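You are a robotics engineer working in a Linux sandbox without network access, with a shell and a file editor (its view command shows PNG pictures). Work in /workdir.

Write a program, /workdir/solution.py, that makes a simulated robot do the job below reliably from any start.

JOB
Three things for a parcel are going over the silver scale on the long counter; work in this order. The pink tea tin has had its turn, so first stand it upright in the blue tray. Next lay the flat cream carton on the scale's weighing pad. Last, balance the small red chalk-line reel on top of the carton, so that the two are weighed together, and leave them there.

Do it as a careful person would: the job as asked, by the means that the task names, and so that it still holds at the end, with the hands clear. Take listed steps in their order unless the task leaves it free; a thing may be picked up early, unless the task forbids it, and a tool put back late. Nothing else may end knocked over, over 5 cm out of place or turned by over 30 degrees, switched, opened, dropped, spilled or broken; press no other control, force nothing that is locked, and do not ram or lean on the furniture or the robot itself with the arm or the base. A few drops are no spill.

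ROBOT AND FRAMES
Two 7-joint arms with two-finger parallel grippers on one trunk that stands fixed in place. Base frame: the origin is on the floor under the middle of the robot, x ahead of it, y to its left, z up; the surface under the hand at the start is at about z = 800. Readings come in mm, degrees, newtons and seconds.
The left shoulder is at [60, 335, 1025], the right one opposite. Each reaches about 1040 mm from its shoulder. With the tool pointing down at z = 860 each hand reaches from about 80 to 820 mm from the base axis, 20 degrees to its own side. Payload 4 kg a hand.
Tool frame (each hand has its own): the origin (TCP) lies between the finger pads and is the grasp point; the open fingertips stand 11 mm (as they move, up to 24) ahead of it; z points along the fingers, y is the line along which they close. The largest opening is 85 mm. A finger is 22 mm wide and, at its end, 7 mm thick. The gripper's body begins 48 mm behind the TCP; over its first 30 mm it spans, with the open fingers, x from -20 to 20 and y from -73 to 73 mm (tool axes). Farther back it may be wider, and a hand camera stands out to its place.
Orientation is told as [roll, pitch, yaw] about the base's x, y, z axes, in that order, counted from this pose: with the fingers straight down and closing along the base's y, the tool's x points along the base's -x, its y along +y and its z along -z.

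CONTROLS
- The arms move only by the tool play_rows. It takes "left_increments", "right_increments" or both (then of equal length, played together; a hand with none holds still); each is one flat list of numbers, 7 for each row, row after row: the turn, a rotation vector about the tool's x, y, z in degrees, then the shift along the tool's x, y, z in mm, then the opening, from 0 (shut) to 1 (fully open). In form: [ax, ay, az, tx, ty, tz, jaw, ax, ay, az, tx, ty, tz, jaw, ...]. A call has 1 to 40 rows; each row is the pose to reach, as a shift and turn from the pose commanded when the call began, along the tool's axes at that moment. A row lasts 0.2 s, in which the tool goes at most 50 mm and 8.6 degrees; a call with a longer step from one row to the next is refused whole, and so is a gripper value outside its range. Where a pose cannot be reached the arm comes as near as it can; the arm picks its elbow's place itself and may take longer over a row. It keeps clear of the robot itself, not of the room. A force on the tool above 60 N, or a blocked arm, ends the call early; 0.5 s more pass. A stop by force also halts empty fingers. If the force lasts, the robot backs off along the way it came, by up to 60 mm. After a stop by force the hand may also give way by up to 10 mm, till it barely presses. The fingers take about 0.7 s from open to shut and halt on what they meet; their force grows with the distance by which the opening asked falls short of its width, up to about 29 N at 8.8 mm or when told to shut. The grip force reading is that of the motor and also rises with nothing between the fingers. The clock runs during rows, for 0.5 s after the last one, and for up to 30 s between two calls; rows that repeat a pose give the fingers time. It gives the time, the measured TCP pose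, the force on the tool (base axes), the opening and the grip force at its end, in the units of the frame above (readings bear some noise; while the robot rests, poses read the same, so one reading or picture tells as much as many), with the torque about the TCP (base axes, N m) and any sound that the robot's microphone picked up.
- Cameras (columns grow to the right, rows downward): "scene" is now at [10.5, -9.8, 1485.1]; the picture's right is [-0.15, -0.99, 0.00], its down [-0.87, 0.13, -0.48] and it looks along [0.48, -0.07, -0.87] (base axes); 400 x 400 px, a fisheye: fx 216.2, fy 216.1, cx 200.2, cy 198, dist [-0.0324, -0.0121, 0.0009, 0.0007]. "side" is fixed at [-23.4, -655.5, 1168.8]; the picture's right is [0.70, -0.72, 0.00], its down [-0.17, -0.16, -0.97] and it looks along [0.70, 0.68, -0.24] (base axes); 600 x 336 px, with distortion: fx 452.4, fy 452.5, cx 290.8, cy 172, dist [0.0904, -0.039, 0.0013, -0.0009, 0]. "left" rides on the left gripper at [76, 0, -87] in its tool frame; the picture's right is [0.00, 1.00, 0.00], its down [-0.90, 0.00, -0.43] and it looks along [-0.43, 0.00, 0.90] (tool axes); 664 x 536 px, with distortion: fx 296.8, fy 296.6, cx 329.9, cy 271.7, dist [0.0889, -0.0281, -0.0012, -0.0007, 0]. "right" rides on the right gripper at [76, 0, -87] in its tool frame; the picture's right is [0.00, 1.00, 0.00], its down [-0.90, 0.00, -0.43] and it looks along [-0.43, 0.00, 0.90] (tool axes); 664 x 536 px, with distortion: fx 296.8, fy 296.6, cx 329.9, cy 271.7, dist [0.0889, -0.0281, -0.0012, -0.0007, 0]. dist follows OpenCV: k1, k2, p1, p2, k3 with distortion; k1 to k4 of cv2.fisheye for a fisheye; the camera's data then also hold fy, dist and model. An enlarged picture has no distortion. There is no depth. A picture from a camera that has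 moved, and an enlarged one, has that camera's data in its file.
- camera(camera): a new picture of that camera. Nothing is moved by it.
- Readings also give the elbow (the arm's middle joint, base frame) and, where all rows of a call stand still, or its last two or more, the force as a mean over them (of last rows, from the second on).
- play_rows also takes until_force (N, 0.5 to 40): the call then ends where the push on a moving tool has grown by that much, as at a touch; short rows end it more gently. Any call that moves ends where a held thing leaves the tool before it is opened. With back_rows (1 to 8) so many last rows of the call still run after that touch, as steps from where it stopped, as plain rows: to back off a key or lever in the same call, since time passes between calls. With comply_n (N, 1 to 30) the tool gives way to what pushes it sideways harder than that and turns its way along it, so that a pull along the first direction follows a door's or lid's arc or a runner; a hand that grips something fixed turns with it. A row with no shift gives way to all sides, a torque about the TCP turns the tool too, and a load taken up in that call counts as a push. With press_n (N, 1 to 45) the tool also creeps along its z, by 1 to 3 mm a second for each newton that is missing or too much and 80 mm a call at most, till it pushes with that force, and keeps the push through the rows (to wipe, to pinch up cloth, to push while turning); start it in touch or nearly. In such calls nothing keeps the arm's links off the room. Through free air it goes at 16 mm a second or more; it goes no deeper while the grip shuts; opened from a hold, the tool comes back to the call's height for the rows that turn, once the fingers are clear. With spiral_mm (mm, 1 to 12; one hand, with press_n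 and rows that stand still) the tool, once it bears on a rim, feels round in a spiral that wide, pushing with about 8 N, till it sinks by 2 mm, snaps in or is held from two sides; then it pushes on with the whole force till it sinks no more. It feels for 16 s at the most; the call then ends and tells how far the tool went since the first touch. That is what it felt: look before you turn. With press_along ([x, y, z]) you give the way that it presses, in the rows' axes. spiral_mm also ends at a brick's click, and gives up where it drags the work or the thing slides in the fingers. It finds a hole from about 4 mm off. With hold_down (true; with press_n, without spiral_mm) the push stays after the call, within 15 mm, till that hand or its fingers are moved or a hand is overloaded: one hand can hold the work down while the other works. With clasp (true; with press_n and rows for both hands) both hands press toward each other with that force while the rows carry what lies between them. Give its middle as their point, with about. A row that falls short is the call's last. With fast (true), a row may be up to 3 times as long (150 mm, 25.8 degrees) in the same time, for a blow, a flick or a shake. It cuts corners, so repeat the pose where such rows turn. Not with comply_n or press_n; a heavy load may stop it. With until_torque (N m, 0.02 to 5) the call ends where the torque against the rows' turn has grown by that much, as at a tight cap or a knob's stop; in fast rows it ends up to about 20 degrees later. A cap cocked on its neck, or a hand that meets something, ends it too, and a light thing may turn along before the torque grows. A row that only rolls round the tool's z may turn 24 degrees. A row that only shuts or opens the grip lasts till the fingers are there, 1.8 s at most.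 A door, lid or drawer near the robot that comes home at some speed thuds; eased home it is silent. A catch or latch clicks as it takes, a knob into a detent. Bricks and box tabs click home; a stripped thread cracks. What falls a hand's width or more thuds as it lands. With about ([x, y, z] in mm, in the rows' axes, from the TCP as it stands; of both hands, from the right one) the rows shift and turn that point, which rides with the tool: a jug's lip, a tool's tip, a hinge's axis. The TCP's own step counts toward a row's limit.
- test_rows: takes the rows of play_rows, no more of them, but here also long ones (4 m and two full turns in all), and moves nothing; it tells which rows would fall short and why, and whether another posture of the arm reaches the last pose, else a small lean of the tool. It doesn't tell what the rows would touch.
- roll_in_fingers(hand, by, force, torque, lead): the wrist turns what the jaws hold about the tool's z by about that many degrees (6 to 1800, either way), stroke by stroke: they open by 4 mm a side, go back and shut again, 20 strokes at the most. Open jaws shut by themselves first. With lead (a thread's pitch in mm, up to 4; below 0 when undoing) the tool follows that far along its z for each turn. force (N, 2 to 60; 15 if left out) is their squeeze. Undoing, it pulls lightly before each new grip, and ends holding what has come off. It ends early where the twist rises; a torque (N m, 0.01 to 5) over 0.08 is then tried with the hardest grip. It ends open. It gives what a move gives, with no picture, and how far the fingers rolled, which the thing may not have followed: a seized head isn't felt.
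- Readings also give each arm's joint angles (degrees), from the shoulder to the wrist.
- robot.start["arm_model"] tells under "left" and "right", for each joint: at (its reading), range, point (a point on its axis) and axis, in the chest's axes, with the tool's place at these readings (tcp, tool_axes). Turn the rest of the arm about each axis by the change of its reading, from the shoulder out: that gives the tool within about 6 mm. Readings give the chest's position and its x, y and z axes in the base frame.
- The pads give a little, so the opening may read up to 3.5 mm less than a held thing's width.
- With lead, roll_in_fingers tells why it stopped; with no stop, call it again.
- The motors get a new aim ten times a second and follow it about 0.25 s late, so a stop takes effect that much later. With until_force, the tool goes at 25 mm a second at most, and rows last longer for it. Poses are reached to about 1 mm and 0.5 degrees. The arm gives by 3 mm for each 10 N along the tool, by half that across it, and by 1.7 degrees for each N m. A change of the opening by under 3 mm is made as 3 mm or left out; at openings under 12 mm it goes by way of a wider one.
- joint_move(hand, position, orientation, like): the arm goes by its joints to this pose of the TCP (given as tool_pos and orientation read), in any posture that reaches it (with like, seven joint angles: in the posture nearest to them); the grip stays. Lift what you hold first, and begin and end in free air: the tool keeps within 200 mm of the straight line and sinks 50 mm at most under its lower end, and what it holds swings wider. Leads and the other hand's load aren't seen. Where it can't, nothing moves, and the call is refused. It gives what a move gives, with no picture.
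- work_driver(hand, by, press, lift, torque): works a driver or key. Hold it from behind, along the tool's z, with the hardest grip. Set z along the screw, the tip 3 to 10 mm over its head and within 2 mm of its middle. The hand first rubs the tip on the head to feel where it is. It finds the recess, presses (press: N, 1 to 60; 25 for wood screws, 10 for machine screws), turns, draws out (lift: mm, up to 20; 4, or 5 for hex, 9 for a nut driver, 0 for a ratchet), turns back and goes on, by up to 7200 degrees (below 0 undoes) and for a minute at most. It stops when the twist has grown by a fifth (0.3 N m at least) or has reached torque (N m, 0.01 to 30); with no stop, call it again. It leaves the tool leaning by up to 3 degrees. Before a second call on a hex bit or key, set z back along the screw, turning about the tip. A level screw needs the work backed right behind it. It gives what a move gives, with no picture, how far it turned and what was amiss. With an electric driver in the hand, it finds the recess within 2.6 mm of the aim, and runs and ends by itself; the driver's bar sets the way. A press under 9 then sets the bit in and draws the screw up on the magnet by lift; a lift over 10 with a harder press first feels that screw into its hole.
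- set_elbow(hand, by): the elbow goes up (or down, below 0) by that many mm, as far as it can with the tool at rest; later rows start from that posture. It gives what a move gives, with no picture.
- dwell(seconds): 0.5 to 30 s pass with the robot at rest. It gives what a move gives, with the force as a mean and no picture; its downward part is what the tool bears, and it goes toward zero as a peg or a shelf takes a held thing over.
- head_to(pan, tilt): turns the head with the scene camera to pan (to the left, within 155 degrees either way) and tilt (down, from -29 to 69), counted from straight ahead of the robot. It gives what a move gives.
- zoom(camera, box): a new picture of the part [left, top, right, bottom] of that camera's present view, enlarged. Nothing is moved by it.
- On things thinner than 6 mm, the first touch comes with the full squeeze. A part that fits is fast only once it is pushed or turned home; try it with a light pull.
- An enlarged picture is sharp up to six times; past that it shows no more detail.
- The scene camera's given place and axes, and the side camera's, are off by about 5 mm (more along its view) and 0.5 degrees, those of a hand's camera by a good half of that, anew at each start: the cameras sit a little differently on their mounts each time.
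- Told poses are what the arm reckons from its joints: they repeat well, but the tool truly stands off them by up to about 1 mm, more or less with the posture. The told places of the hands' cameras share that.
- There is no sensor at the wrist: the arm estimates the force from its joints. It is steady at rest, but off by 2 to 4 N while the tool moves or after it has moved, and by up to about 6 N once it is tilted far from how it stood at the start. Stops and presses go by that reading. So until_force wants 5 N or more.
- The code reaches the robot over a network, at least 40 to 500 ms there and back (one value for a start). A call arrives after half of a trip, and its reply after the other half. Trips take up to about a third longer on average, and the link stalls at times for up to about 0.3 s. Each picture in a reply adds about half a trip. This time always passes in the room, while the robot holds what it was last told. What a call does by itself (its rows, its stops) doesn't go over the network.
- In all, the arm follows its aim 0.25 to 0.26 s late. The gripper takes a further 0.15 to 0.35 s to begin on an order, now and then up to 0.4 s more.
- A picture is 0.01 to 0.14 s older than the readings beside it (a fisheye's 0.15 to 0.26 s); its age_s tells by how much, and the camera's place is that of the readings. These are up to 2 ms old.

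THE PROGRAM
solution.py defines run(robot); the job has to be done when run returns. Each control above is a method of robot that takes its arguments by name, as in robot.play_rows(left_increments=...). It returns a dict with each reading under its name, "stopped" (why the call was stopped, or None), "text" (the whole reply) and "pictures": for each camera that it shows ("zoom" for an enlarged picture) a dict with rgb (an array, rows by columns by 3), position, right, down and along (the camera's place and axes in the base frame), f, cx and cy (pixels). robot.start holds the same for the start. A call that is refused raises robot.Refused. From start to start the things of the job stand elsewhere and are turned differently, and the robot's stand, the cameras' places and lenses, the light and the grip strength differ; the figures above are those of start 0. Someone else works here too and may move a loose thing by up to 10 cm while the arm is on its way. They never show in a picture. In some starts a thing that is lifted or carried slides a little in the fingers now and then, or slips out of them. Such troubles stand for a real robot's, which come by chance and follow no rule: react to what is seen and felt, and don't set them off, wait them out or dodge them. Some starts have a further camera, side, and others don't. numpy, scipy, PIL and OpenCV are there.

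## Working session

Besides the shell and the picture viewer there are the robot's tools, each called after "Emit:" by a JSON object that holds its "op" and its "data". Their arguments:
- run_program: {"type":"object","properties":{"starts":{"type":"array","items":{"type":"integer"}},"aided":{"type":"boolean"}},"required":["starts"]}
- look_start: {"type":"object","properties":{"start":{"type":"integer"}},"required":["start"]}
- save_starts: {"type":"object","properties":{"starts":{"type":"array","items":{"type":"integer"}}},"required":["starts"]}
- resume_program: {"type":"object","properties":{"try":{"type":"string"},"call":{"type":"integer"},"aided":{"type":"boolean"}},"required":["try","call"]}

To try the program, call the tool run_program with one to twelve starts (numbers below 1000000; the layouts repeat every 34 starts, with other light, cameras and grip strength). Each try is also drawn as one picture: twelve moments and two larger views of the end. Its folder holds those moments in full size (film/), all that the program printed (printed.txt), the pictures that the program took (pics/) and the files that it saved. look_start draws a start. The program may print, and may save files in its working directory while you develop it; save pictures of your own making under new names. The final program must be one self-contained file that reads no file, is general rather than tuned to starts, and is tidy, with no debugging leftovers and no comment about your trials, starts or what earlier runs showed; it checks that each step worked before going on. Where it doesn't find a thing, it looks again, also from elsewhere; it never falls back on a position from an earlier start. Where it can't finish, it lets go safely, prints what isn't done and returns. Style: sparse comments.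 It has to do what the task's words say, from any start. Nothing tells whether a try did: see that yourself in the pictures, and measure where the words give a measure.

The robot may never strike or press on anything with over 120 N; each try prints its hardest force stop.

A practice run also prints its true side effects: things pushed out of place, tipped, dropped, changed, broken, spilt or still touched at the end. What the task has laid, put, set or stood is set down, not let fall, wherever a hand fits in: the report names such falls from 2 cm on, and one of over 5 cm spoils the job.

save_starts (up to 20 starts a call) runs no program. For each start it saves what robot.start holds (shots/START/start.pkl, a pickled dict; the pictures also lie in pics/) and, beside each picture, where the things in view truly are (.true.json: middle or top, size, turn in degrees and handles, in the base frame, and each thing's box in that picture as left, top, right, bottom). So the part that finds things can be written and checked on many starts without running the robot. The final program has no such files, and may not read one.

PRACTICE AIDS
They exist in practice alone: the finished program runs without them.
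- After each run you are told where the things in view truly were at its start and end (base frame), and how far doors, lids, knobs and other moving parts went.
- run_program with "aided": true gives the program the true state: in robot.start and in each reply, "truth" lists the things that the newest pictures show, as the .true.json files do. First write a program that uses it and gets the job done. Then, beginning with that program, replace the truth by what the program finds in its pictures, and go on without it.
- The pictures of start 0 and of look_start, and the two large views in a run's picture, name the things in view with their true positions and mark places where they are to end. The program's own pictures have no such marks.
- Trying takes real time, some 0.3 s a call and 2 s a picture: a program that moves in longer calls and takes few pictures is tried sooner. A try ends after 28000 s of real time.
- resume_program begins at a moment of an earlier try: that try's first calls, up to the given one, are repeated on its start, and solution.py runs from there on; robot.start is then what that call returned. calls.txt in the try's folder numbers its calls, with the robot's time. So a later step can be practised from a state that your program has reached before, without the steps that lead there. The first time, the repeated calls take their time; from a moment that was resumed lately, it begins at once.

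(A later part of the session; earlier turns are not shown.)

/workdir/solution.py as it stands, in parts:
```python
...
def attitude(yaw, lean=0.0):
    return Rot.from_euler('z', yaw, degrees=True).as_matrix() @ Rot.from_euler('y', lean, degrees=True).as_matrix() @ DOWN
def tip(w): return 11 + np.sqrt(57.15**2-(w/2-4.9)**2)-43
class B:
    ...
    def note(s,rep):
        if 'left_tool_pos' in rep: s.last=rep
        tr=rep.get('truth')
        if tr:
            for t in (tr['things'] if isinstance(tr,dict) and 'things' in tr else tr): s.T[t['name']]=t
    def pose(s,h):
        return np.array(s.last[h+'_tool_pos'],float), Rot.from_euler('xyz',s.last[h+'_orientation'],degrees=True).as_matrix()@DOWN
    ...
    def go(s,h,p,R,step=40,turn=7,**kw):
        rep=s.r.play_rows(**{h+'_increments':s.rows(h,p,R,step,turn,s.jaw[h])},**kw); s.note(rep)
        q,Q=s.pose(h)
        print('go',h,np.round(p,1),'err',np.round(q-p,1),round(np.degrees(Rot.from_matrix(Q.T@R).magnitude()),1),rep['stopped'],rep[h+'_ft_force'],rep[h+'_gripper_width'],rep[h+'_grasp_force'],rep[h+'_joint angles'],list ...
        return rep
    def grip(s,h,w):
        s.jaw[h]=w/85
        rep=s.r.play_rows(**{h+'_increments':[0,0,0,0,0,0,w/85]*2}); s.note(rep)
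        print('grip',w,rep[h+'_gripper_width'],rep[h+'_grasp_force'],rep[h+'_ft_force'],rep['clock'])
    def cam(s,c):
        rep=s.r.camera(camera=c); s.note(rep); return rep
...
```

View /workdir/pics/a.png

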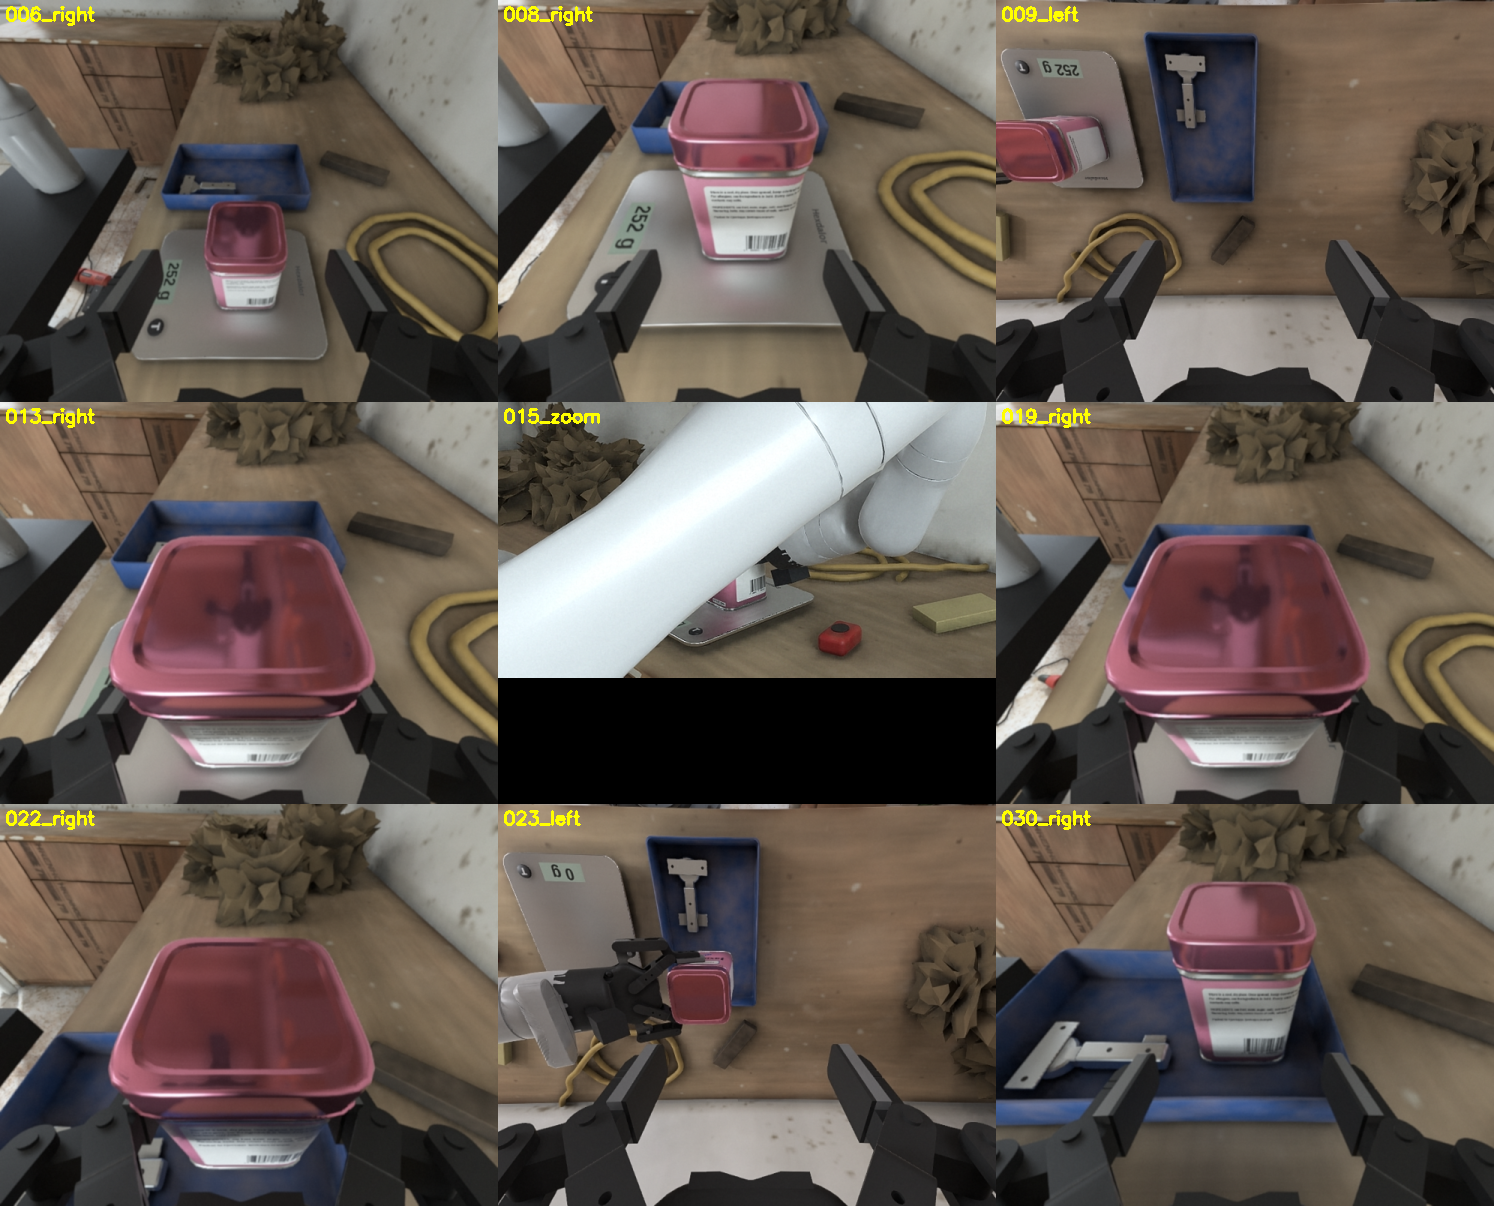

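View /workdir/pics/b.png

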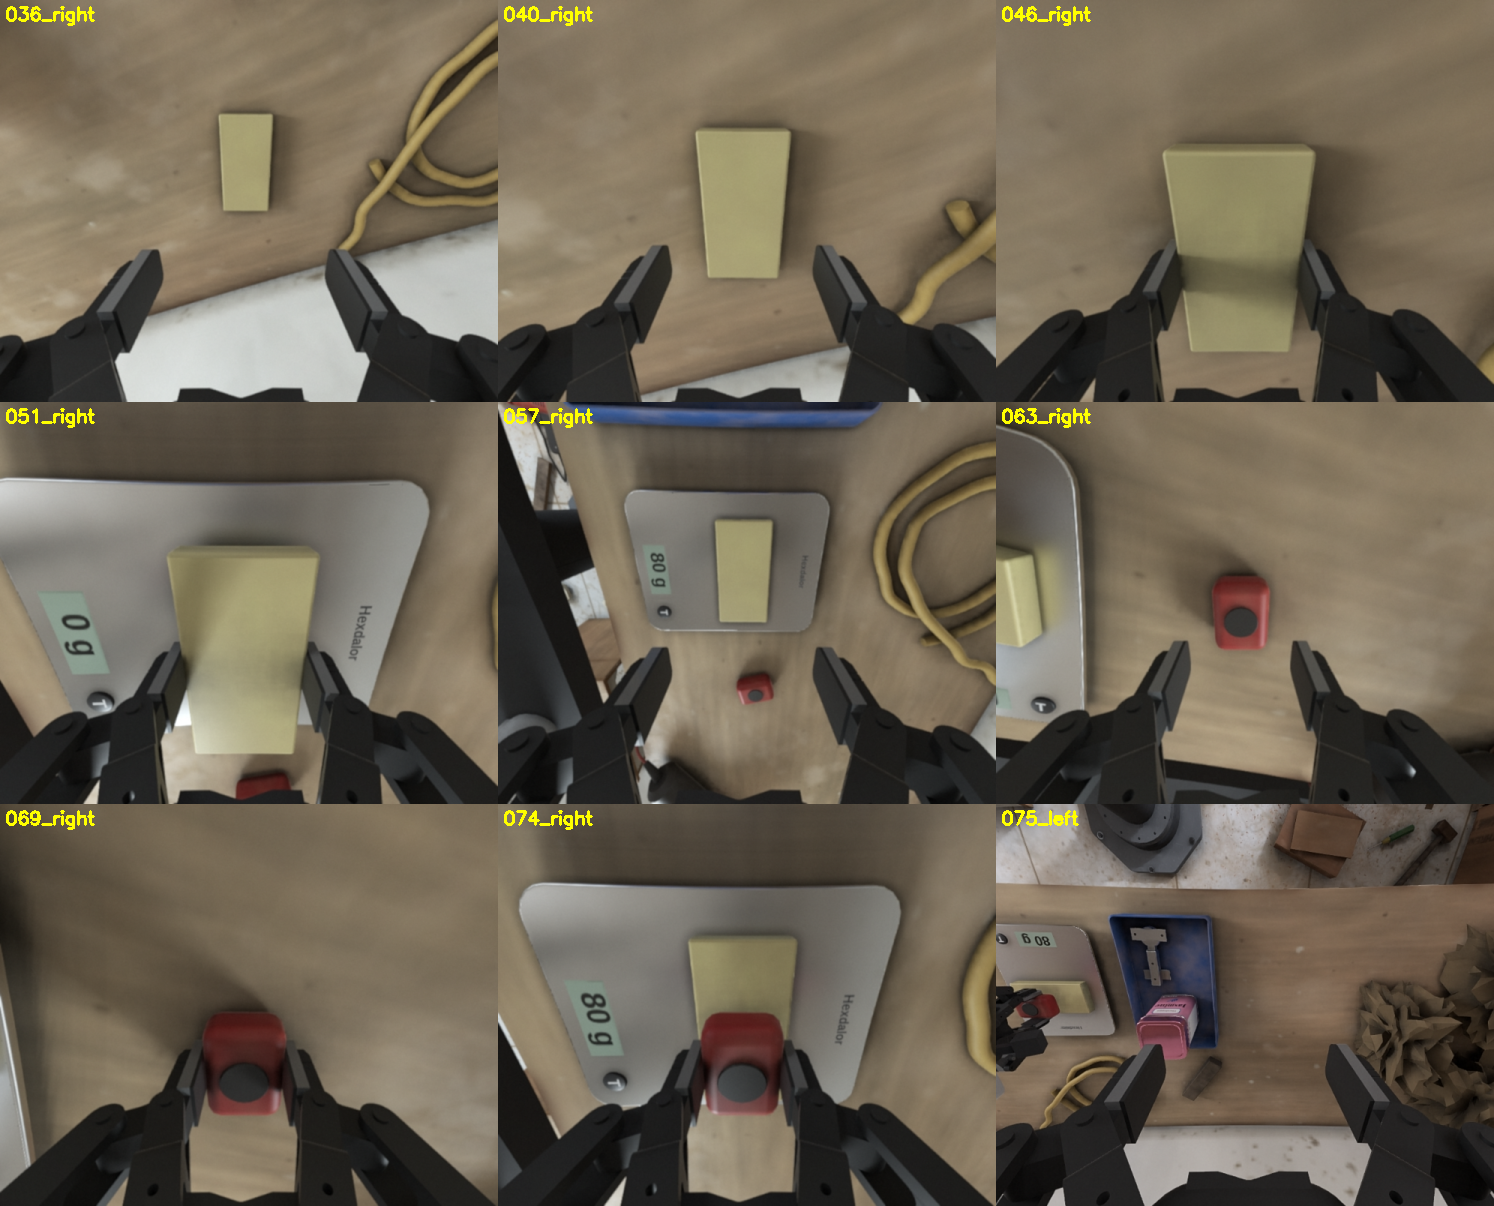

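```bash
cd /workdir; python3 - <<'E'
s=open('solution.py').read()
i=s.index('    def cam(s,c):')
s=s[:i]+'''    def cam(s,c,tag):
        rep=s.r.camera(camera=c); old=dict(s.T); s.note(rep)
        for n,t in s.T.items():
            if n in old and 'size' in t and 'centre' in t and np.linalg.norm(np.array(t['centre'])-old[n]['centre'])>2: print('   moved',n,old[n]['centre'],t['centre'],t['yaw'],t['tilt'])
        s.shots.append(dict(tag=tag,cam=c,pic=rep['pictures'][c],truth=dict(s.T),pose=s.pose(c),width=s.last[c+'_gripper_width']))
        print('cam',c,tag)
        return rep
def run(robot):
    b=B(robot)
    try: job(b)
    finally:
        import cv2
        for sh in b.shots: sh['pic']=dict(sh['pic']); sh['pic']['rgb']=cv2.imencode('.png',sh['pic']['rgb'])[1]
        pickle.dump(b.shots,open('shots.pkl','wb'))
def C(b,n): return np.array(b.T[n]['centre'])
def job(b):
    b.go('left',np.array([450,300,1200]),attitude(15)); b.cam('left','survey')
    b.go('right',np.array([470,-130,1200]),attitude(-15)); b.cam('right','survey')
    pan=C(b,'parts scale')+[18,0,0]
    R=attitude(-90,68)
    tin=C(b,'tea tin')
    b.go('right',np.array([tin[0],tin[1]-110,1000]),R); b.cam('right','tin_high')
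    for k in range(3):
        tin=C(b,'tea tin'); R=attitude((b.T['tea tin']['yaw']+135)%90-135,68); f=R[:,2]*[1,1,0]; f/=np.linalg.norm(f)
        g=np.array([tin[0],tin[1],tin[2]+14])-14*f
        b.go('right',g-70*f,R); b.cam('right','tin_pre')
        if np.linalg.norm(C(b,'tea tin')-tin)<2: break
    b.go('right',g,R,step=10,until_force=8); b.cam('right','tin_in')
    b.grip('right',60)
    b.go('right',g+[0,0,36],R,step=12); b.cam('right','tin_held'); b.cam('left','tray')
    for k in range(2):
        tray=b.T['parts tray']; hinge=C(b,'concealed hinge')
        a=np.radians(tray['yaw']); u=np.array([np.cos(a),np.sin(a),0]); c=np.array(tray['centre'])
        if (hinge-c)@u>0: u=-u
        tgt=c+u*52
        yaw=-90-max(0,tgt[1]-250)*0.12; R=attitude(yaw,68); f=R[:,2]*[1,1,0]; f/=np.linalg.norm(f)
        q=np.array([tgt[0],tgt[1],g[2]+36])-14*f
        b.go('right',q,R,step=25); b.cam('right','tin_held'); b.cam('left','tray_over')
        if np.linalg.norm(C(b,'parts tray')-c)<2: break
    b.go('right',q-[0,0,38],R,step=12)
    b.go('right',q-[0,0,58],R,step=2,until_force=6)
    b.grip('right',85)
    p,_=b.pose('right')
    b.go('right',p-70*f,R,step=15); b.cam('right','tin_done')
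    b.go('right',p-70*f+[0,0,150],R); b.cam('left','tin_done')
    b.go('left',np.array([400,480,1200]),attitude(30))
    for name,w,h,base in (('small carton',60,18,818),('chalk line reel',40,26,836)):
        t=b.T[name]; c=np.array(t['centre']); yaw=(t['yaw']-10)%180-170
        R=attitude(yaw)
        b.go('right',np.array([c[0],c[1],1000]),R); b.cam('right',name+' high')
        b.grip('right',w+16)
        for k in range(3):
            t=b.T[name]; c=np.array(t['centre']); yaw=(t['yaw']-yaw+90)%180-90+yaw; R=attitude(yaw)
            b.go('right',np.array([c[0],c[1],880]),R); b.cam('right',name+' low')
            if np.linalg.norm(C(b,name)-c)<2: break
        z=800+3+tip(w)
        b.go('right',np.array([c[0],c[1],z]),R,step=5,until_force=8)
        b.grip('right',w-6)
        b.go('right',np.array([c[0],c[1],z+base-800+18]),R,step=12); b.cam('right',name+' held')
        R=attitude(-90)
        b.go('right',np.array([pan[0],pan[1],z+base-800+18]),R,step=25); b.cam('right',name+' over')
        b.go('right',np.array([pan[0],pan[1],z+base-800-6]),R,step=2,until_force=5)
        b.grip('right',w+16)
        b.go('right',np.array([pan[0],pan[1],960]),R); b.cam('right',name+' done')
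'''
s=s.replace("rep['stopped'],","str(rep['stopped'])[:90],").replace(",list(rep.get('pictures',{}))","")
open('solution.py','w').write(s)
E
```

```text
(no output)
```

Emit:
{"op": "run_program", "data": {"starts": [2,4,5,6,9,11,13,15,18,19,22,24], "aided": true}}

```text
start 2: the program ran to its end; ended at 82 s after 55 calls; force stops 0; side effects: none; picture: runs/004_start2/film.png
truly, at the start (base frame, mm): tea tin middle [459.0, -50.0, 874.0], turned -90.0 degrees; parts tray middle [480.0, 237.0, 820.0], turned 82.0 degrees; small carton middle [543.0, -245.0, 809.0], turned 122.0 degrees; parts scale pan top [459.0, -50.0, 818.0], turned -90.0 degrees; chalk line reel middle [380.0, -246.0, 813.0], turned 135.0 degrees; lid middle [459.0, -50.0, 925.0], turned -90.0 degrees; parts scale tare button middle [355.0, -105.0, 819.0], slid to -0.0 (shut 0.0, open 2.0); parts scale middle [441.0, -50.0, 809.0], turned -90.0 degrees; concealed hinge middle [499.0, 151.0, 810.0], turned 81.0 degrees; disc sander switch middle [426.0, -520.0, 871.0], slid to 0.0 (shut 0.0, open 12.0); concealed hinge arm middle [507.0, 197.0, 811.0], turned to -0.0 degrees (shut 0.0, open 100.0); disc sander middle [423.0, -514.0, 856.0], turned -58.0 degrees
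truly, at the end (base frame, mm): tea tin middle [487.0, 289.0, 860.0], turned -95.0 degrees; parts tray middle [480.0, 237.0, 820.0], turned 82.0 degrees; small carton middle [460.0, -49.0, 827.0], turned 89.0 degrees; parts scale pan top [459.0, -50.0, 818.0], turned -90.0 degrees; chalk line reel middle [459.0, -50.0, 849.0], turned 90.0 degrees; parts scale middle [441.0, -50.0, 809.0], turned -90.0 degrees; parts scale tare button middle [355.0, -105.0, 819.0], slid to -0.0 (shut 0.0, open 2.0); concealed hinge middle [499.0, 151.0, 810.0], turned 81.0 degrees; concealed hinge arm middle [507.0, 197.0, 811.0], turned to -0.0 degrees (shut 0.0, open 100.0); lid middle [487.0, 289.0, 911.0], turned -95.0 degrees; water level tube middle [784.0, -23.0, 808.0]; rubbing stone middle [683.0, 205.0, 810.0], turned -35.0 degrees; wad of brown packing middle [570.0, 650.0, 870.0], turned -90.0 degrees
truly, parts that move: parts scale tare button slides from 0 (shut) to 2 (open) mm: -0 at the start, -0 to -0 on the way, -0 at the end; disc sander switch slides from 0 (shut) to 12 (open) mm: 0 at the start, 0 to 0 on the way, 0 at the end; concealed hinge arm turns from 0 (shut) to 100 (open) degrees: -0 at the start, -0 to -0 on the way, -0 at the end; right middle base cupboard door turns from 0 (shut) to 100 (open) degrees: 0 at the start, 0 to 0 on the way, 0 at the end
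9, 79.2, 14.4, 74.7, 100.1] 38.2
cam right small carton high
grip 76 76.5 0.0 [-0.2, 0.8, 0.0] 40.2
go right [ 543. -245.  880.] err [-0.4  0.7 -0.1] 0.5 None [0.2, 0.6, 0.0] 76.5 0.1 [-6.9, 37.1, -26.7, 91.2, 18.6, 56.1, 96.8] 41.8
cam right small carton low
go right [ 543.  -245.   822.3] err [ 0.2 -0.3 -0.1] 0.1 None [-0.2, -0.7, -0.4] 76.5 0.0 [-5.3, 41.9, -24.2, 94.7, 21.6, 48.0, 94.0] 45.4
grip 54 59.2 15.1 [0.6, -0.5, 0.1] 47.7
go right [ 543.  -245.   858.3] err [-0.3 -0.5  0.3] 0.1 None [0.0, -0.1, -0.9] 59.2 15.4 [-6.3, 38.8, -25.8, 92.7, 19.9, 53.1, 95.4] 49.1
cam right small carton held
go right [459.  -50.  858.3] err [ 0.7  0.8 -0.9] 0.5 None [-0.6, -0.4, -0.8] 59.2 14.8 [24.3, 37.4, -17.0, 92.8, 13.1, 52.1, 43.6] 52.2
cam right small carton over
go right [459.  -50.  834.3] err [0.8 0.4 6.3] 0.4 stopped in row 11 (right hand): the force on the tool changed by as much as was asked; the [-0.1, -0.2, 1.1] 59.2 15.3 [24.6, 38.6, -16.5, 94.2, 13.8, 49.2, 43.0] 55.7
grip 76 76.5 0.1 [0.1, -0.3, 1.3] 57.3
go right [459. -50. 960.] err [ 0.4 -0.9  0.8] 0.5 None [-0.5, 0.3, 0.4] 76.5 0.0 [22.2, 29.7, -19.7, 85.0, 10.2, 66.8, 46.8] 58.8
cam right small carton done
go right [ 380. -246. 1000.] err [-0.7  0.3  0.1] 0.3 None [0.6, 0.7, 0.1] 76.5 0.1 [-15.1, 8.2, -33.5, 108.2, 5.0, 64.8, 114.8] 61.4
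cam right chalk line reel high
grip 56 56.5 0.0 [0.7, 0.8, -0.3] 63.5
go right [ 380. -246.  880.] err [-0.1 -0.4  0.3] 0.2 None [-0.5, -0.5, 0.1] 56.5 0.0 [-9.2, 20.2, -30.0, 120.9, 14.9, 42.5, 104.6] 64.9
cam right chalk line reel low
go right [ 380.  -246.   826.1] err [-0.1 -0.4 -0.1] 0.3 None [-0.7, 0.5, -0.6] 56.5 0.0 [-4.7, 27.1, -25.3, 124.9, 21.6, 32.2, 98.7] 68.3
grip 34 40.0 19.7 [-0.5, 0.9, -0.1] 70.1
go right [ 380.  -246.   880.1] err [-0.4  0.   0.2] 0.4 None [0.9, 0.9, -1.9] 40.0 20.0 [-10.2, 20.2, -30.9, 121.1, 14.8, 42.2, 104.8] 71.9
cam right chalk line reel held
go right [459.  -50.  880.1] err [ 0.8  0.2 -1.5] 0.4 None [-0.4, 0.0, 0.3] 40.0 20.0 [24.5, 35.1, -16.6, 92.2, 12.1, 54.2, 44.7] 74.9
cam right chalk line reel over
go right [459.  -50.  856.1] err [-0.1  0.1  6.5] 0.1 stopped in row 12 (right hand): the force on the tool changed by as much as was asked; the [0.2, -0.6, 0.7] 40.0 20.1 [24.5, 36.6, -16.5, 93.1, 12.3, 52.2, 44.6] 78.7
grip 56 56.5 0.1 [0.1, -0.3, 0.3] 80.2
go right [459. -50. 960.] err [-0.2 -0.4  0.7] 0.1 None [-1.1, -0.2, -0.9] 56.5 0.1 [23.2, 29.7, -18.4, 84.8, 9.8, 67.1, 46.8] 81.6
cam right chalk line reel done

start 4: the program ran to its end; ended at 90 s after 55 calls; force stops 0; side effects: none; picture: runs/004_start4/film.png
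truly, at the start (base frame, mm): tea tin middle [448.0, 68.0, 874.0], turned -90.0 degrees; parts tray middle [499.0, 308.0, 820.0], turned -89.0 degrees; small carton middle [597.0, -351.0, 809.0], turned -111.0 degrees; chalk line reel middle [384.0, -148.0, 813.0], turned 57.0 degrees; lid middle [448.0, 68.0, 925.0], turned -90.0 degrees; parts scale middle [430.0, 68.0, 809.0], turned -90.0 degrees; parts scale tare button middle [344.0, 13.0, 819.0], slid to -0.0 (shut 0.0, open 2.0); disc sander switch middle [376.0, -470.0, 871.0], slid to 0.0 (shut 0.0, open 12.0); concealed hinge arm middle [466.0, 343.0, 811.0], turned to -0.0 degrees (shut 0.0, open 100.0); disc sander middle [373.0, -464.0, 856.0], turned -58.0 degrees; concealed hinge middle [467.0, 390.0, 810.0], turned -91.0 degrees; rubbing stone middle [672.0, 322.0, 810.0], turned -35.0 degrees; water level tube middle [734.0, 27.0, 808.0]
truly, at the end (base frame, mm): tea tin middle [500.0, 256.0, 860.0], turned -91.0 degrees; parts tray middle [499.0, 308.0, 820.0], turned -89.0 degrees; small carton middle [544.0, -358.0, 809.0], turned -113.0 degrees; parts scale pan top [448.0, 68.0, 818.0], turned -90.0 degrees; chalk line reel middle [450.0, 69.0, 831.0], turned 90.0 degrees; parts scale middle [430.0, 68.0, 809.0], turned -90.0 degrees; parts scale tare button middle [344.0, 13.0, 819.0], slid to -0.0 (shut 0.0, open 2.0); lid middle [500.0, 256.0, 911.0], turned -91.0 degrees; concealed hinge arm middle [466.0, 343.0, 811.0], turned to -0.0 degrees (shut 0.0, open 100.0); water level tube middle [734.0, 27.0, 808.0]; concealed hinge middle [467.0, 390.0, 810.0], turned -91.0 degrees; rubbing stone middle [672.0, 322.0, 810.0], turned -35.0 degrees; wad of brown packing middle [520.0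, 700.0, 870.0], turned -90.0 degrees
truly, parts that move: parts scale tare button slides from 0 (shut) to 2 (open) mm: -0 at the start, -0 to -0 on the way, -0 at the end; disc sander switch slides from 0 (shut) to 12 (open) mm: 0 at the start, 0 to 0 on the way, 0 at the end; concealed hinge arm turns from 0 (shut) to 100 (open) degrees: -0 at the start, -0 to -0 on the way, -0 at the end
0.3] 85.1 0.0 [-6.9, 33.8, -8.6, 68.2, 5.0, 78.5, 67.9] 40.9
cam right small carton high
grip 76 76.6 0.1 [0.5, 0.1, 0.0] 43.1
go right [ 597. -351.  880.] err [ 0.6 -0.3  0. ] 0.4 None [0.5, -0.9, 0.7] 76.6 0.1 [-7.1, 39.8, -8.2, 81.2, 6.3, 59.3, 66.3] 44.8
cam right small carton low
go right [ 597.  -351.   822.3] err [-0.4  0.8  9.6] 0.3 stopped in row 12 (right hand): the force on the tool changed by as much as was asked; the [1.3, -0.4, 2.8] 76.6 0.1 [-7.2, 43.6, -8.2, 83.9, 6.8, 53.1, 66.3] 48.8
grip 54 56.4 2.7 [0.1, 1.4, 9.2] 50.5
go right [ 597.  -351.   858.3] err [-0.6 -0.9 -4.3] 0.1 None [1.0, -0.6, 0.8] 54.5 0.1 [-7.4, 41.6, -8.4, 83.1, 6.8, 55.6, 66.4] 51.8
cam right small carton held
go right [448.   68.  858.3] err [ 0.7  0.  -1.3] 0.4 None [0.5, -0.3, 0.6] 54.5 0.1 [38.2, 44.5, -13.8, 77.5, 11.6, 59.6, 35.8] 56.9
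cam right small carton over
go right [448.   68.  834.3] err [1.  0.1 3.8] 0.2 stopped in row 12 (right hand): the force on the tool changed by as much as was asked; the [-0.3, -1.0, 0.9] 54.5 0.3 [37.8, 45.8, -13.8, 78.9, 11.6, 56.7, 35.9] 60.9
grip 76 76.6 0.1 [-0.2, -1.0, 0.7] 62.6
go right [448.  68. 960.] err [-0.8 -0.7  0.4] 0.4 None [0.7, 0.0, 0.2] 76.6 0.0 [37.3, 38.0, -15.6, 69.7, 9.7, 73.2, 37.5] 64.3
cam right small carton done
go right [ 384. -148. 1000.] err [-0.4 -0.3  0.3] 0.4 None [1.0, -0.5, -0.4] 76.6 0.1 [22.1, 11.8, -8.7, 102.2, 2.1, 66.1, 25.2] 66.9
cam right chalk line reel high
grip 56 56.4 0.0 [0.7, -0.7, -0.5] 69.4
go right [ 384. -148.  880.] err [ 0.4  0.5 -0.2] 0.4 None [0.8, -0.4, 0.1] 56.4 0.0 [22.6, 21.9, -8.3, 114.5, 4.2, 43.8, 23.3] 71.1
cam right chalk line reel low
go right [ 384.  -148.   826.1] err [-0.3 -0.5 -0. ] 0.1 None [0.1, -0.8, -0.3] 56.4 0.1 [23.8, 28.2, -7.2, 118.2, 6.2, 33.9, 21.6] 74.8
grip 34 39.9 15.9 [0.3, -0.7, 0.0] 76.9
go right [ 384.  -148.   880.1] err [0.1 0.  0.1] 0.1 None [0.2, -1.5, -1.4] 39.9 16.2 [22.6, 21.9, -8.6, 114.5, 4.7, 43.9, 23.0] 78.8
cam right chalk line reel held
go right [448.   68.  880.1] err [-0.8  0.1 -0.5] 0.3 None [0.2, -1.9, -0.1] 39.9 16.3 [37.5, 42.7, -15.0, 76.7, 11.5, 62.0, 36.2] 82.4
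cam right chalk line reel over
go right [448.   68.  856.1] err [0.4 0.7 0.1] 0.2 None [-0.3, -0.2, -0.4] 39.9 15.9 [37.6, 44.7, -14.6, 77.6, 11.7, 59.4, 35.7] 86.3
grip 56 56.4 0.0 [-0.2, -0.3, 0.5] 88.2
go right [448.  68. 960.] err [ 0.2 -0.2  0. ] 0.2 None [0.3, -1.5, -0.4] 56.4 0.1 [37.2, 38.5, -16.0, 68.9, 10.1, 74.1, 37.2] 89.7
cam right chalk line reel done

start 5: the program ran to its end; ended at 72 s after 55 calls; force stops 0; side effects: none; picture: runs/004_start5/film.png
truly, at the start (base frame, mm): tea tin middle [498.0, 136.0, 874.0], turned -90.0 degrees; parts tray middle [480.0, 356.0, 820.0], turned 0.0 degrees; small carton middle [480.0, -122.0, 809.0], turned 163.0 degrees; parts scale pan top [498.0, 136.0, 818.0], turned -90.0 degrees; chalk line reel middle [423.0, 4.0, 813.0], turned 148.0 degrees; lid middle [498.0, 136.0, 925.0], turned -90.0 degrees; concealed hinge arm middle [444.0, 324.0, 811.0], turned to -0.0 degrees (shut 0.0, open 100.0); concealed hinge middle [397.0, 325.0, 810.0], turned -2.0 degrees; parts scale middle [480.0, 136.0, 809.0], turned -90.0 degrees; parts scale tare button middle [394.0, 81.0, 819.0], slid to -0.0 (shut 0.0, open 2.0); rubbing stone middle [722.0, 391.0, 810.0], turned -35.0 degrees; water level tube middle [784.0, 77.0, 808.0]
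truly, at the end (base frame, mm): tea tin middle [533.0, 357.0, 860.0], turned -103.0 degrees; parts tray middle [480.0, 356.0, 820.0], turned 0.0 degrees; small carton middle [498.0, 135.0, 827.0], turned 90.0 degrees; parts scale pan top [498.0, 136.0, 818.0], turned -90.0 degrees; chalk line reel middle [498.0, 136.0, 849.0], turned 90.0 degrees; parts scale middle [480.0, 136.0, 809.0], turned -90.0 degrees; parts scale tare button middle [394.0, 81.0, 819.0], slid to -0.0 (shut 0.0, open 2.0); lid middle [533.0, 357.0, 911.0], turned -103.0 degrees; concealed hinge arm middle [444.0, 324.0, 811.0], turned to -0.0 degrees (shut 0.0, open 100.0); concealed hinge middle [397.0, 325.0, 810.0], turned -2.0 degrees; water level tube middle [784.0, 77.0, 808.0]; rubbing stone middle [722.0, 391.0, 810.0], turned -35.0 degrees
truly, parts that move: concealed hinge arm turns from 0 (shut) to 100 (open) degrees: -0 at the start, -0 to -0 on the way, -0 at the end; parts scale tare button slides from 0 (shut) to 2 (open) mm: -0 at the start, -0 to -0 on the way, -0 at the end; disc sander switch slides from 0 (shut) to 12 (open) mm: 0 at the start, 0 to 0 on the way, 0 at the end
3 0.0 [33.7, 24.0, 11.3, 84.9, -4.8, 71.6, 141.3] 34.0
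cam right small carton high
grip 76 76.4 0.0 [-0.1, -0.2, 0.8] 35.6
go right [ 480. -122.  880.] err [ 1.1  0.  -0.4] 0.1 None [-0.4, 0.0, 1.6] 76.4 0.2 [33.4, 31.8, 10.9, 96.6, -7.3, 52.2, 143.4] 36.8
cam right small carton low
go right [ 480.  -122.   822.3] err [-0.7  0.2 -0.2] 0.1 None [-0.3, -0.3, 0.8] 76.4 0.1 [32.1, 36.9, 8.9, 100.3, -7.9, 43.3, 143.8] 40.0
grip 54 59.2 12.3 [-0.4, -0.2, 2.1] 41.6
go right [ 480.  -122.   858.3] err [ 0.1 -0.4  0.3] 0.2 None [0.3, 0.3, -1.0] 59.2 12.2 [33.1, 33.4, 10.5, 98.3, -7.7, 48.8, 143.8] 43.0
cam right small carton held
go right [498.  136.  858.3] err [-0.8 -0.3 -1.5] 0.3 None [0.7, -0.1, -0.3] 59.2 11.4 [58.1, 56.0, 28.5, 55.5, -24.1, 73.6, 56.2] 46.0
cam right small carton over
go right [498.  136.  834.3] err [-0.1  0.2 11.9] 0.4 stopped in row 9 (right hand): the force on the tool changed by as much as was asked; the  [0.7, 0.2, 2.8] 59.2 11.5 [57.9, 56.7, 27.9, 55.9, -24.0, 72.4, 56.4] 48.6
grip 76 76.9 0.1 [0.6, 0.3, 2.3] 50.0
go right [498. 136. 960.] err [ 1.4 -0.6  0.5] 0.4 None [1.1, 0.4, 0.6] 76.9 0.0 [55.4, 51.9, 27.3, 43.4, -21.4, 88.3, 53.2] 51.3
cam right small carton done
go right [ 423.    4. 1000.] err [-1.4  0.5 -0.4] 0.2 None [0.0, 1.5, 1.6] 76.9 0.1 [54.1, 27.4, 18.2, 80.2, -8.6, 73.8, 112.8] 54.0
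cam right chalk line reel high
grip 56 55.6 0.1 [-0.2, 1.6, 1.7] 55.5
go right [423.   4. 880.] err [1.2 0.  0.5] 0.1 None [-0.1, 0.7, 0.3] 55.6 0.0 [53.2, 34.9, 17.0, 91.4, -11.6, 55.6, 115.6] 56.8
cam right chalk line reel low
go right [423.    4.  826.1] err [-0.6  0.4 -1.1] 0.3 None [0.6, 0.8, 1.5] 55.6 0.1 [51.9, 39.3, 14.7, 95.3, -12.7, 46.8, 116.3] 59.8
grip 34 40.0 15.6 [0.5, 0.9, 1.7] 61.7
go right [423.    4.  880.1] err [-0.1 -0.6  0.6] 0.1 None [0.1, 0.9, -2.2] 40.0 16.3 [53.0, 34.7, 16.7, 91.5, -11.4, 55.5, 115.4] 63.3
cam right chalk line reel held
go right [498.  136.  880.1] err [ 0.8 -0.1 -0.8] 0.1 None [-0.5, -0.6, -1.4] 40.0 15.9 [57.9, 55.0, 29.3, 53.3, -24.2, 76.7, 55.9] 65.9
cam right chalk line reel over
go right [498.  136.  856.1] err [-0.2  0.1  5.1] 0.2 stopped in row 11 (right hand): the force on the tool changed by as much as was asked; the [0.7, 0.0, 1.1] 40.0 15.9 [58.0, 55.7, 28.7, 55.2, -24.3, 74.0, 56.3] 69.0
grip 56 56.4 0.0 [0.8, 0.1, 0.8] 70.5
go right [498. 136. 960.] err [ 0.   0.3 -0.3] 0.5 None [-0.2, 1.0, -0.7] 56.4 0.1 [55.9, 51.7, 28.1, 44.1, -22.1, 87.9, 52.9] 71.7
cam right chalk line reel done

start 6: the program ran to its end; ended at 75 s after 55 calls; force stops 0; side effects: none; picture: runs/004_start6/film.png
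truly, at the start (base frame, mm): tea tin middle [548.0, 61.0, 874.0], turned -90.0 degrees; parts tray middle [477.0, 271.0, 820.0], turned 174.0 degrees; small carton middle [689.0, -293.0, 809.0], turned 95.0 degrees; parts scale pan top [548.0, 61.0, 818.0], turned -90.0 degrees; chalk line reel middle [548.0, -179.0, 813.0], turned 164.0 degrees; lid middle [548.0, 61.0, 925.0], turned -90.0 degrees; concealed hinge arm middle [516.0, 299.0, 811.0], turned to -0.0 degrees (shut 0.0, open 100.0); parts scale tare button middle [444.0, 6.0, 819.0], slid to -0.0 (shut 0.0, open 2.0); parts scale middle [530.0, 61.0, 809.0], turned -90.0 degrees; concealed hinge middle [563.0, 293.0, 810.0], turned 172.0 degrees; disc sander switch middle [476.0, -470.0, 871.0], slid to 0.0 (shut 0.0, open 12.0); disc sander middle [473.0, -464.0, 856.0], turned -58.0 degrees
truly, at the end (base frame, mm): tea tin middle [425.0, 276.0, 860.0], turned -93.0 degrees; parts tray middle [477.0, 271.0, 820.0], turned 174.0 degrees; small carton middle [549.0, 61.0, 827.0], turned 90.0 degrees; parts scale pan top [548.0, 61.0, 818.0], turned -90.0 degrees; chalk line reel middle [549.0, 60.0, 849.0], turned 90.0 degrees; parts scale middle [530.0, 61.0, 809.0], turned -90.0 degrees; parts scale tare button middle [444.0, 6.0, 819.0], slid to -0.0 (shut 0.0, open 2.0); lid middle [425.0, 276.0, 911.0], turned -93.0 degrees; concealed hinge middle [563.0, 293.0, 810.0], turned 172.0 degrees; concealed hinge arm middle [516.0, 299.0, 811.0], turned to -0.0 degrees (shut 0.0, open 100.0); water level tube middle [834.0, 27.0, 808.0]; rubbing stone middle [772.0, 316.0, 810.0], turned -35.0 degrees
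truly, parts that move: concealed hinge arm turns from 0 (shut) to 100 (open) degrees: -0 at the start, -0 to -0 on the way, -0 at the end; parts scale tare button slides from 0 (shut) to 2 (open) mm: -0 at the start, -0 to -0 on the way, -0 at the end; disc sander switch slides from 0 (shut) to 12 (open) mm: 0 at the start, 0 to 0 on the way, 0 at the end
] 85.3 0.0 [1.1, 49.1, -6.6, 39.6, 5.0, 92.0, 89.5] 33.0
cam right small carton high
grip 76 76.4 0.0 [-1.7, 0.6, 0.6] 34.6
go right [ 689. -293.  880.] err [0.6 0.6 0.4] 0.1 None [0.0, -0.3, 0.9] 76.4 0.2 [1.1, 52.1, -5.3, 55.6, 4.4, 72.4, 89.4] 36.0
cam right small carton low
go right [ 689.  -293.   822.3] err [ 0.   0.4 -0.8] 0.1 None [-1.4, 0.0, -0.6] 76.4 0.1 [1.0, 55.5, -5.3, 59.8, 4.9, 64.9, 89.0] 39.2
grip 54 59.2 14.3 [-1.5, -0.4, -0.4] 40.8
go right [ 689.  -293.   858.3] err [-0.4 -0.3  0.7] 0.1 None [0.0, 0.5, -0.6] 59.2 14.8 [0.9, 53.0, -5.6, 57.7, 4.8, 69.4, 89.1] 42.2
cam right small carton held
go right [548.   61.  858.3] err [ 0.9  0.1 -0.4] 0.2 None [-0.2, -0.7, -0.7] 59.2 14.8 [37.0, 52.6, -3.6, 58.7, 3.2, 68.9, 49.5] 46.2
cam right small carton over
go right [548.   61.  834.3] err [0.6 0.2 5.5] 0.1 stopped in row 12 (right hand): the force on the tool changed by as much as was asked; the [-1.1, -0.4, 0.3] 59.2 14.4 [36.9, 53.6, -3.8, 60.1, 3.3, 66.4, 49.5] 49.5
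grip 76 76.4 0.0 [-1.0, -0.2, 0.2] 50.9
go right [548.  61. 960.] err [-0.5 -0.6  0. ] 0.1 None [-0.2, 0.7, 0.7] 76.4 0.0 [36.8, 48.1, -4.5, 48.8, 3.3, 83.2, 49.7] 52.5
cam right small carton done
go right [ 548. -179. 1000.] err [ 0.4 -0.2  0.2] 0.4 None [-1.4, -0.9, 0.1] 76.4 0.2 [3.2, 31.5, -23.7, 75.1, 12.4, 75.6, 137.4] 55.5
cam right chalk line reel high
grip 56 56.4 0.1 [-1.5, -0.3, -0.6] 57.0
go right [ 548. -179.  880.] err [-0.1  0.2 -0.3] 0.4 None [-0.9, -0.5, 0.7] 56.4 0.0 [4.6, 38.3, -20.7, 86.8, 15.0, 57.5, 135.2] 58.5
cam right chalk line reel low
go right [ 548.  -179.   826.1] err [-0.2  0.1 -0.4] 0.1 None [-0.3, -0.3, 1.0] 56.4 0.0 [5.3, 42.8, -19.4, 90.0, 17.0, 50.2, 133.0] 61.4
grip 34 40.0 17.7 [-0.1, -0.2, 1.0] 63.5
go right [ 548.  -179.   880.1] err [0.2 0.  0.7] 0.4 None [-0.8, -0.3, -1.2] 40.0 18.2 [4.6, 38.5, -21.1, 86.4, 15.7, 58.2, 134.0] 65.1
cam right chalk line reel held
go right [548.   61.  880.1] err [-0.9  0.3 -1.1] 0.2 None [0.2, 0.2, -0.8] 40.0 18.2 [38.0, 51.1, -1.5, 57.6, 1.2, 71.3, 50.9] 68.2
cam right chalk line reel over
go right [548.   61.  856.1] err [ 0.8 -0.2  5.9] 0.4 stopped in row 12 (right hand): the force on the tool changed by as much as was asked; the [-0.7, -0.7, 0.4] 40.0 18.3 [37.8, 52.0, -1.6, 59.0, 1.2, 68.9, 50.5] 71.6
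grip 56 56.4 0.1 [-0.9, -0.9, -0.2] 73.0
go right [548.  61. 960.] err [-0.5  0.5  0.2] 0.3 None [0.3, -1.0, 0.6] 56.4 0.0 [38.1, 48.1, -1.9, 48.6, 1.7, 83.2, 50.7] 74.3
cam right chalk line reel done

start 9: the program ran to its end; ended at 80 s after 55 calls; force stops 0; side effects: none; picture: runs/004_start9/film.png
truly, at the start (base frame, mm): tea tin middle [498.0, 106.0, 874.0], turned -90.0 degrees; parts tray middle [411.0, 326.0, 820.0], turned 1.0 degrees; small carton middle [557.0, -128.0, 809.0], turned 31.0 degrees; parts scale pan top [498.0, 106.0, 818.0], turned -90.0 degrees; chalk line reel middle [574.0, -29.0, 813.0], turned -165.0 degrees; lid middle [498.0, 106.0, 925.0], turned -90.0 degrees; concealed hinge arm middle [376.0, 293.0, 811.0], turned to -0.0 degrees (shut 0.0, open 100.0); concealed hinge middle [329.0, 293.0, 810.0], turned 0.0 degrees; parts scale middle [480.0, 106.0, 809.0], turned -90.0 degrees; parts scale tare button middle [394.0, 51.0, 819.0], slid to -0.0 (shut 0.0, open 2.0); disc sander switch middle [426.0, -420.0, 871.0], slid to 0.0 (shut 0.0, open 12.0); disc sander middle [423.0, -414.0, 856.0], turned -58.0 degrees; rubbing stone middle [722.0, 360.0, 810.0], turned -35.0 degrees
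truly, at the end (base frame, mm): tea tin middle [462.0, 328.0, 860.0], turned -99.0 degrees; parts tray middle [411.0, 326.0, 820.0], turned 2.0 degrees; small carton middle [512.0, -140.0, 809.0], turned 31.0 degrees; parts scale pan top [498.0, 106.0, 818.0], turned -90.0 degrees; chalk line reel middle [502.0, 107.0, 831.0], turned -92.0 degrees; parts scale middle [480.0, 106.0, 809.0], turned -90.0 degrees; parts scale tare button middle [394.0, 51.0, 819.0], slid to -0.0 (shut 0.0, open 2.0); lid middle [462.0, 328.0, 911.0], turned -99.0 degrees; concealed hinge arm middle [376.0, 293.0, 811.0], turned to -0.0 degrees (shut 0.0, open 100.0); concealed hinge middle [329.0, 293.0, 810.0], turned 0.0 degrees; water level tube middle [784.0, 77.0, 808.0]; rubbing stone middle [722.0, 360.0, 810.0], turned -35.0 degrees
truly, parts that move: concealed hinge arm turns from 0 (shut) to 100 (open) degrees: -0 at the start, -0 to -0 on the way, -0 at the end; parts scale tare button slides from 0 (shut) to 2 (open) mm: -0 at the start, -0 to -0 on the way, -0 at the end; disc sander switch slides from 0 (shut) to 12 (open) mm: 0 at the start, 0 to 0 on the way, 0 at the end
1 0.1 [44.9, 36.8, 43.3, 71.0, -24.5, 81.2, 26.9] 36.0
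cam right small carton high
grip 76 76.4 0.0 [0.1, -0.5, -2.0] 38.6
go right [ 557. -128.  880.] err [ 0.1 -0.1  0.8] 0.4 None [1.5, 0.8, -1.5] 76.4 0.0 [44.8, 43.9, 41.2, 82.2, -30.0, 65.4, 32.4] 39.9
cam right small carton low
go right [ 557.  -128.   822.3] err [ 0.1 -0.1  9. ] 0.7 stopped in row 12 (right hand): the force on the tool changed by as much as was asked; the [2.1, 1.2, 1.3] 76.4 0.8 [42.9, 47.0, 37.9, 85.7, -32.7, 58.6, 34.4] 43.5
grip 54 56.0 2.7 [0.7, 0.6, 7.8] 45.2
go right [ 557.  -128.   858.3] err [-1.4 -2.1 -5.2] 0.4 None [1.1, 2.3, -0.5] 54.3 0.1 [44.1, 45.2, 39.2, 85.0, -30.5, 60.6, 32.6] 46.3
cam right small carton held
go right [498.  106.  858.3] err [ 0.6 -0.1 -0.5] 0.5 None [2.6, 0.0, -2.3] 54.3 0.1 [55.8, 52.8, 25.0, 61.3, -20.6, 70.3, 57.1] 49.3
cam right small carton over
go right [498.  106.  834.3] err [ 0.4 -0.1  3.4] 0.1 stopped in row 12 (right hand): the force on the tool changed by as much as was asked; the [1.7, -1.9, -0.8] 54.3 0.6 [55.5, 53.6, 24.1, 63.3, -20.9, 67.1, 57.8] 53.0
grip 76 76.4 0.0 [1.6, -2.2, -1.1] 54.5
go right [498. 106. 960.] err [-0.3 -0.1  0.3] 0.3 None [0.6, -1.2, -2.3] 76.4 0.0 [54.3, 47.2, 24.0, 52.5, -17.5, 83.0, 54.6] 56.0
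cam right small carton done
go right [ 574.  -29. 1000.] err [ 0.4  0.  -1. ] 0.2 None [0.0, 1.6, -1.9] 76.4 0.1 [46.4, 45.4, 40.4, 53.6, -27.5, 89.2, 0.0] 59.2
cam right chalk line reel high
grip 56 56.4 0.0 [-0.6, 0.3, -2.1] 61.2
go right [574. -29. 880.] err [ 0.2  0.2 -0.4] 0.3 None [-0.2, -1.1, -2.0] 56.4 0.1 [48.7, 50.6, 39.8, 67.7, -31.6, 72.0, 5.0] 62.7
cam right chalk line reel low
go right [574.  -29.  826.1] err [-0.3 -0.1  0.3] 0.2 None [0.6, -0.7, -0.7] 56.4 0.1 [48.4, 54.1, 37.9, 70.8, -32.8, 65.7, 6.0] 65.9
grip 34 40.1 18.0 [0.5, -1.2, 1.4] 68.1
go right [574.  -29.  880.1] err [ 0.3 -0.2  0.4] 0.2 None [1.4, 0.1, -2.0] 40.1 17.9 [48.3, 50.3, 38.7, 67.4, -30.2, 71.9, 4.0] 69.8
cam right chalk line reel held
go right [498.  106.  880.1] err [0.3 0.9 0.9] 0.5 None [-0.7, -0.6, -1.9] 40.1 18.0 [54.2, 51.0, 22.4, 59.7, -18.6, 72.6, 56.2] 73.3
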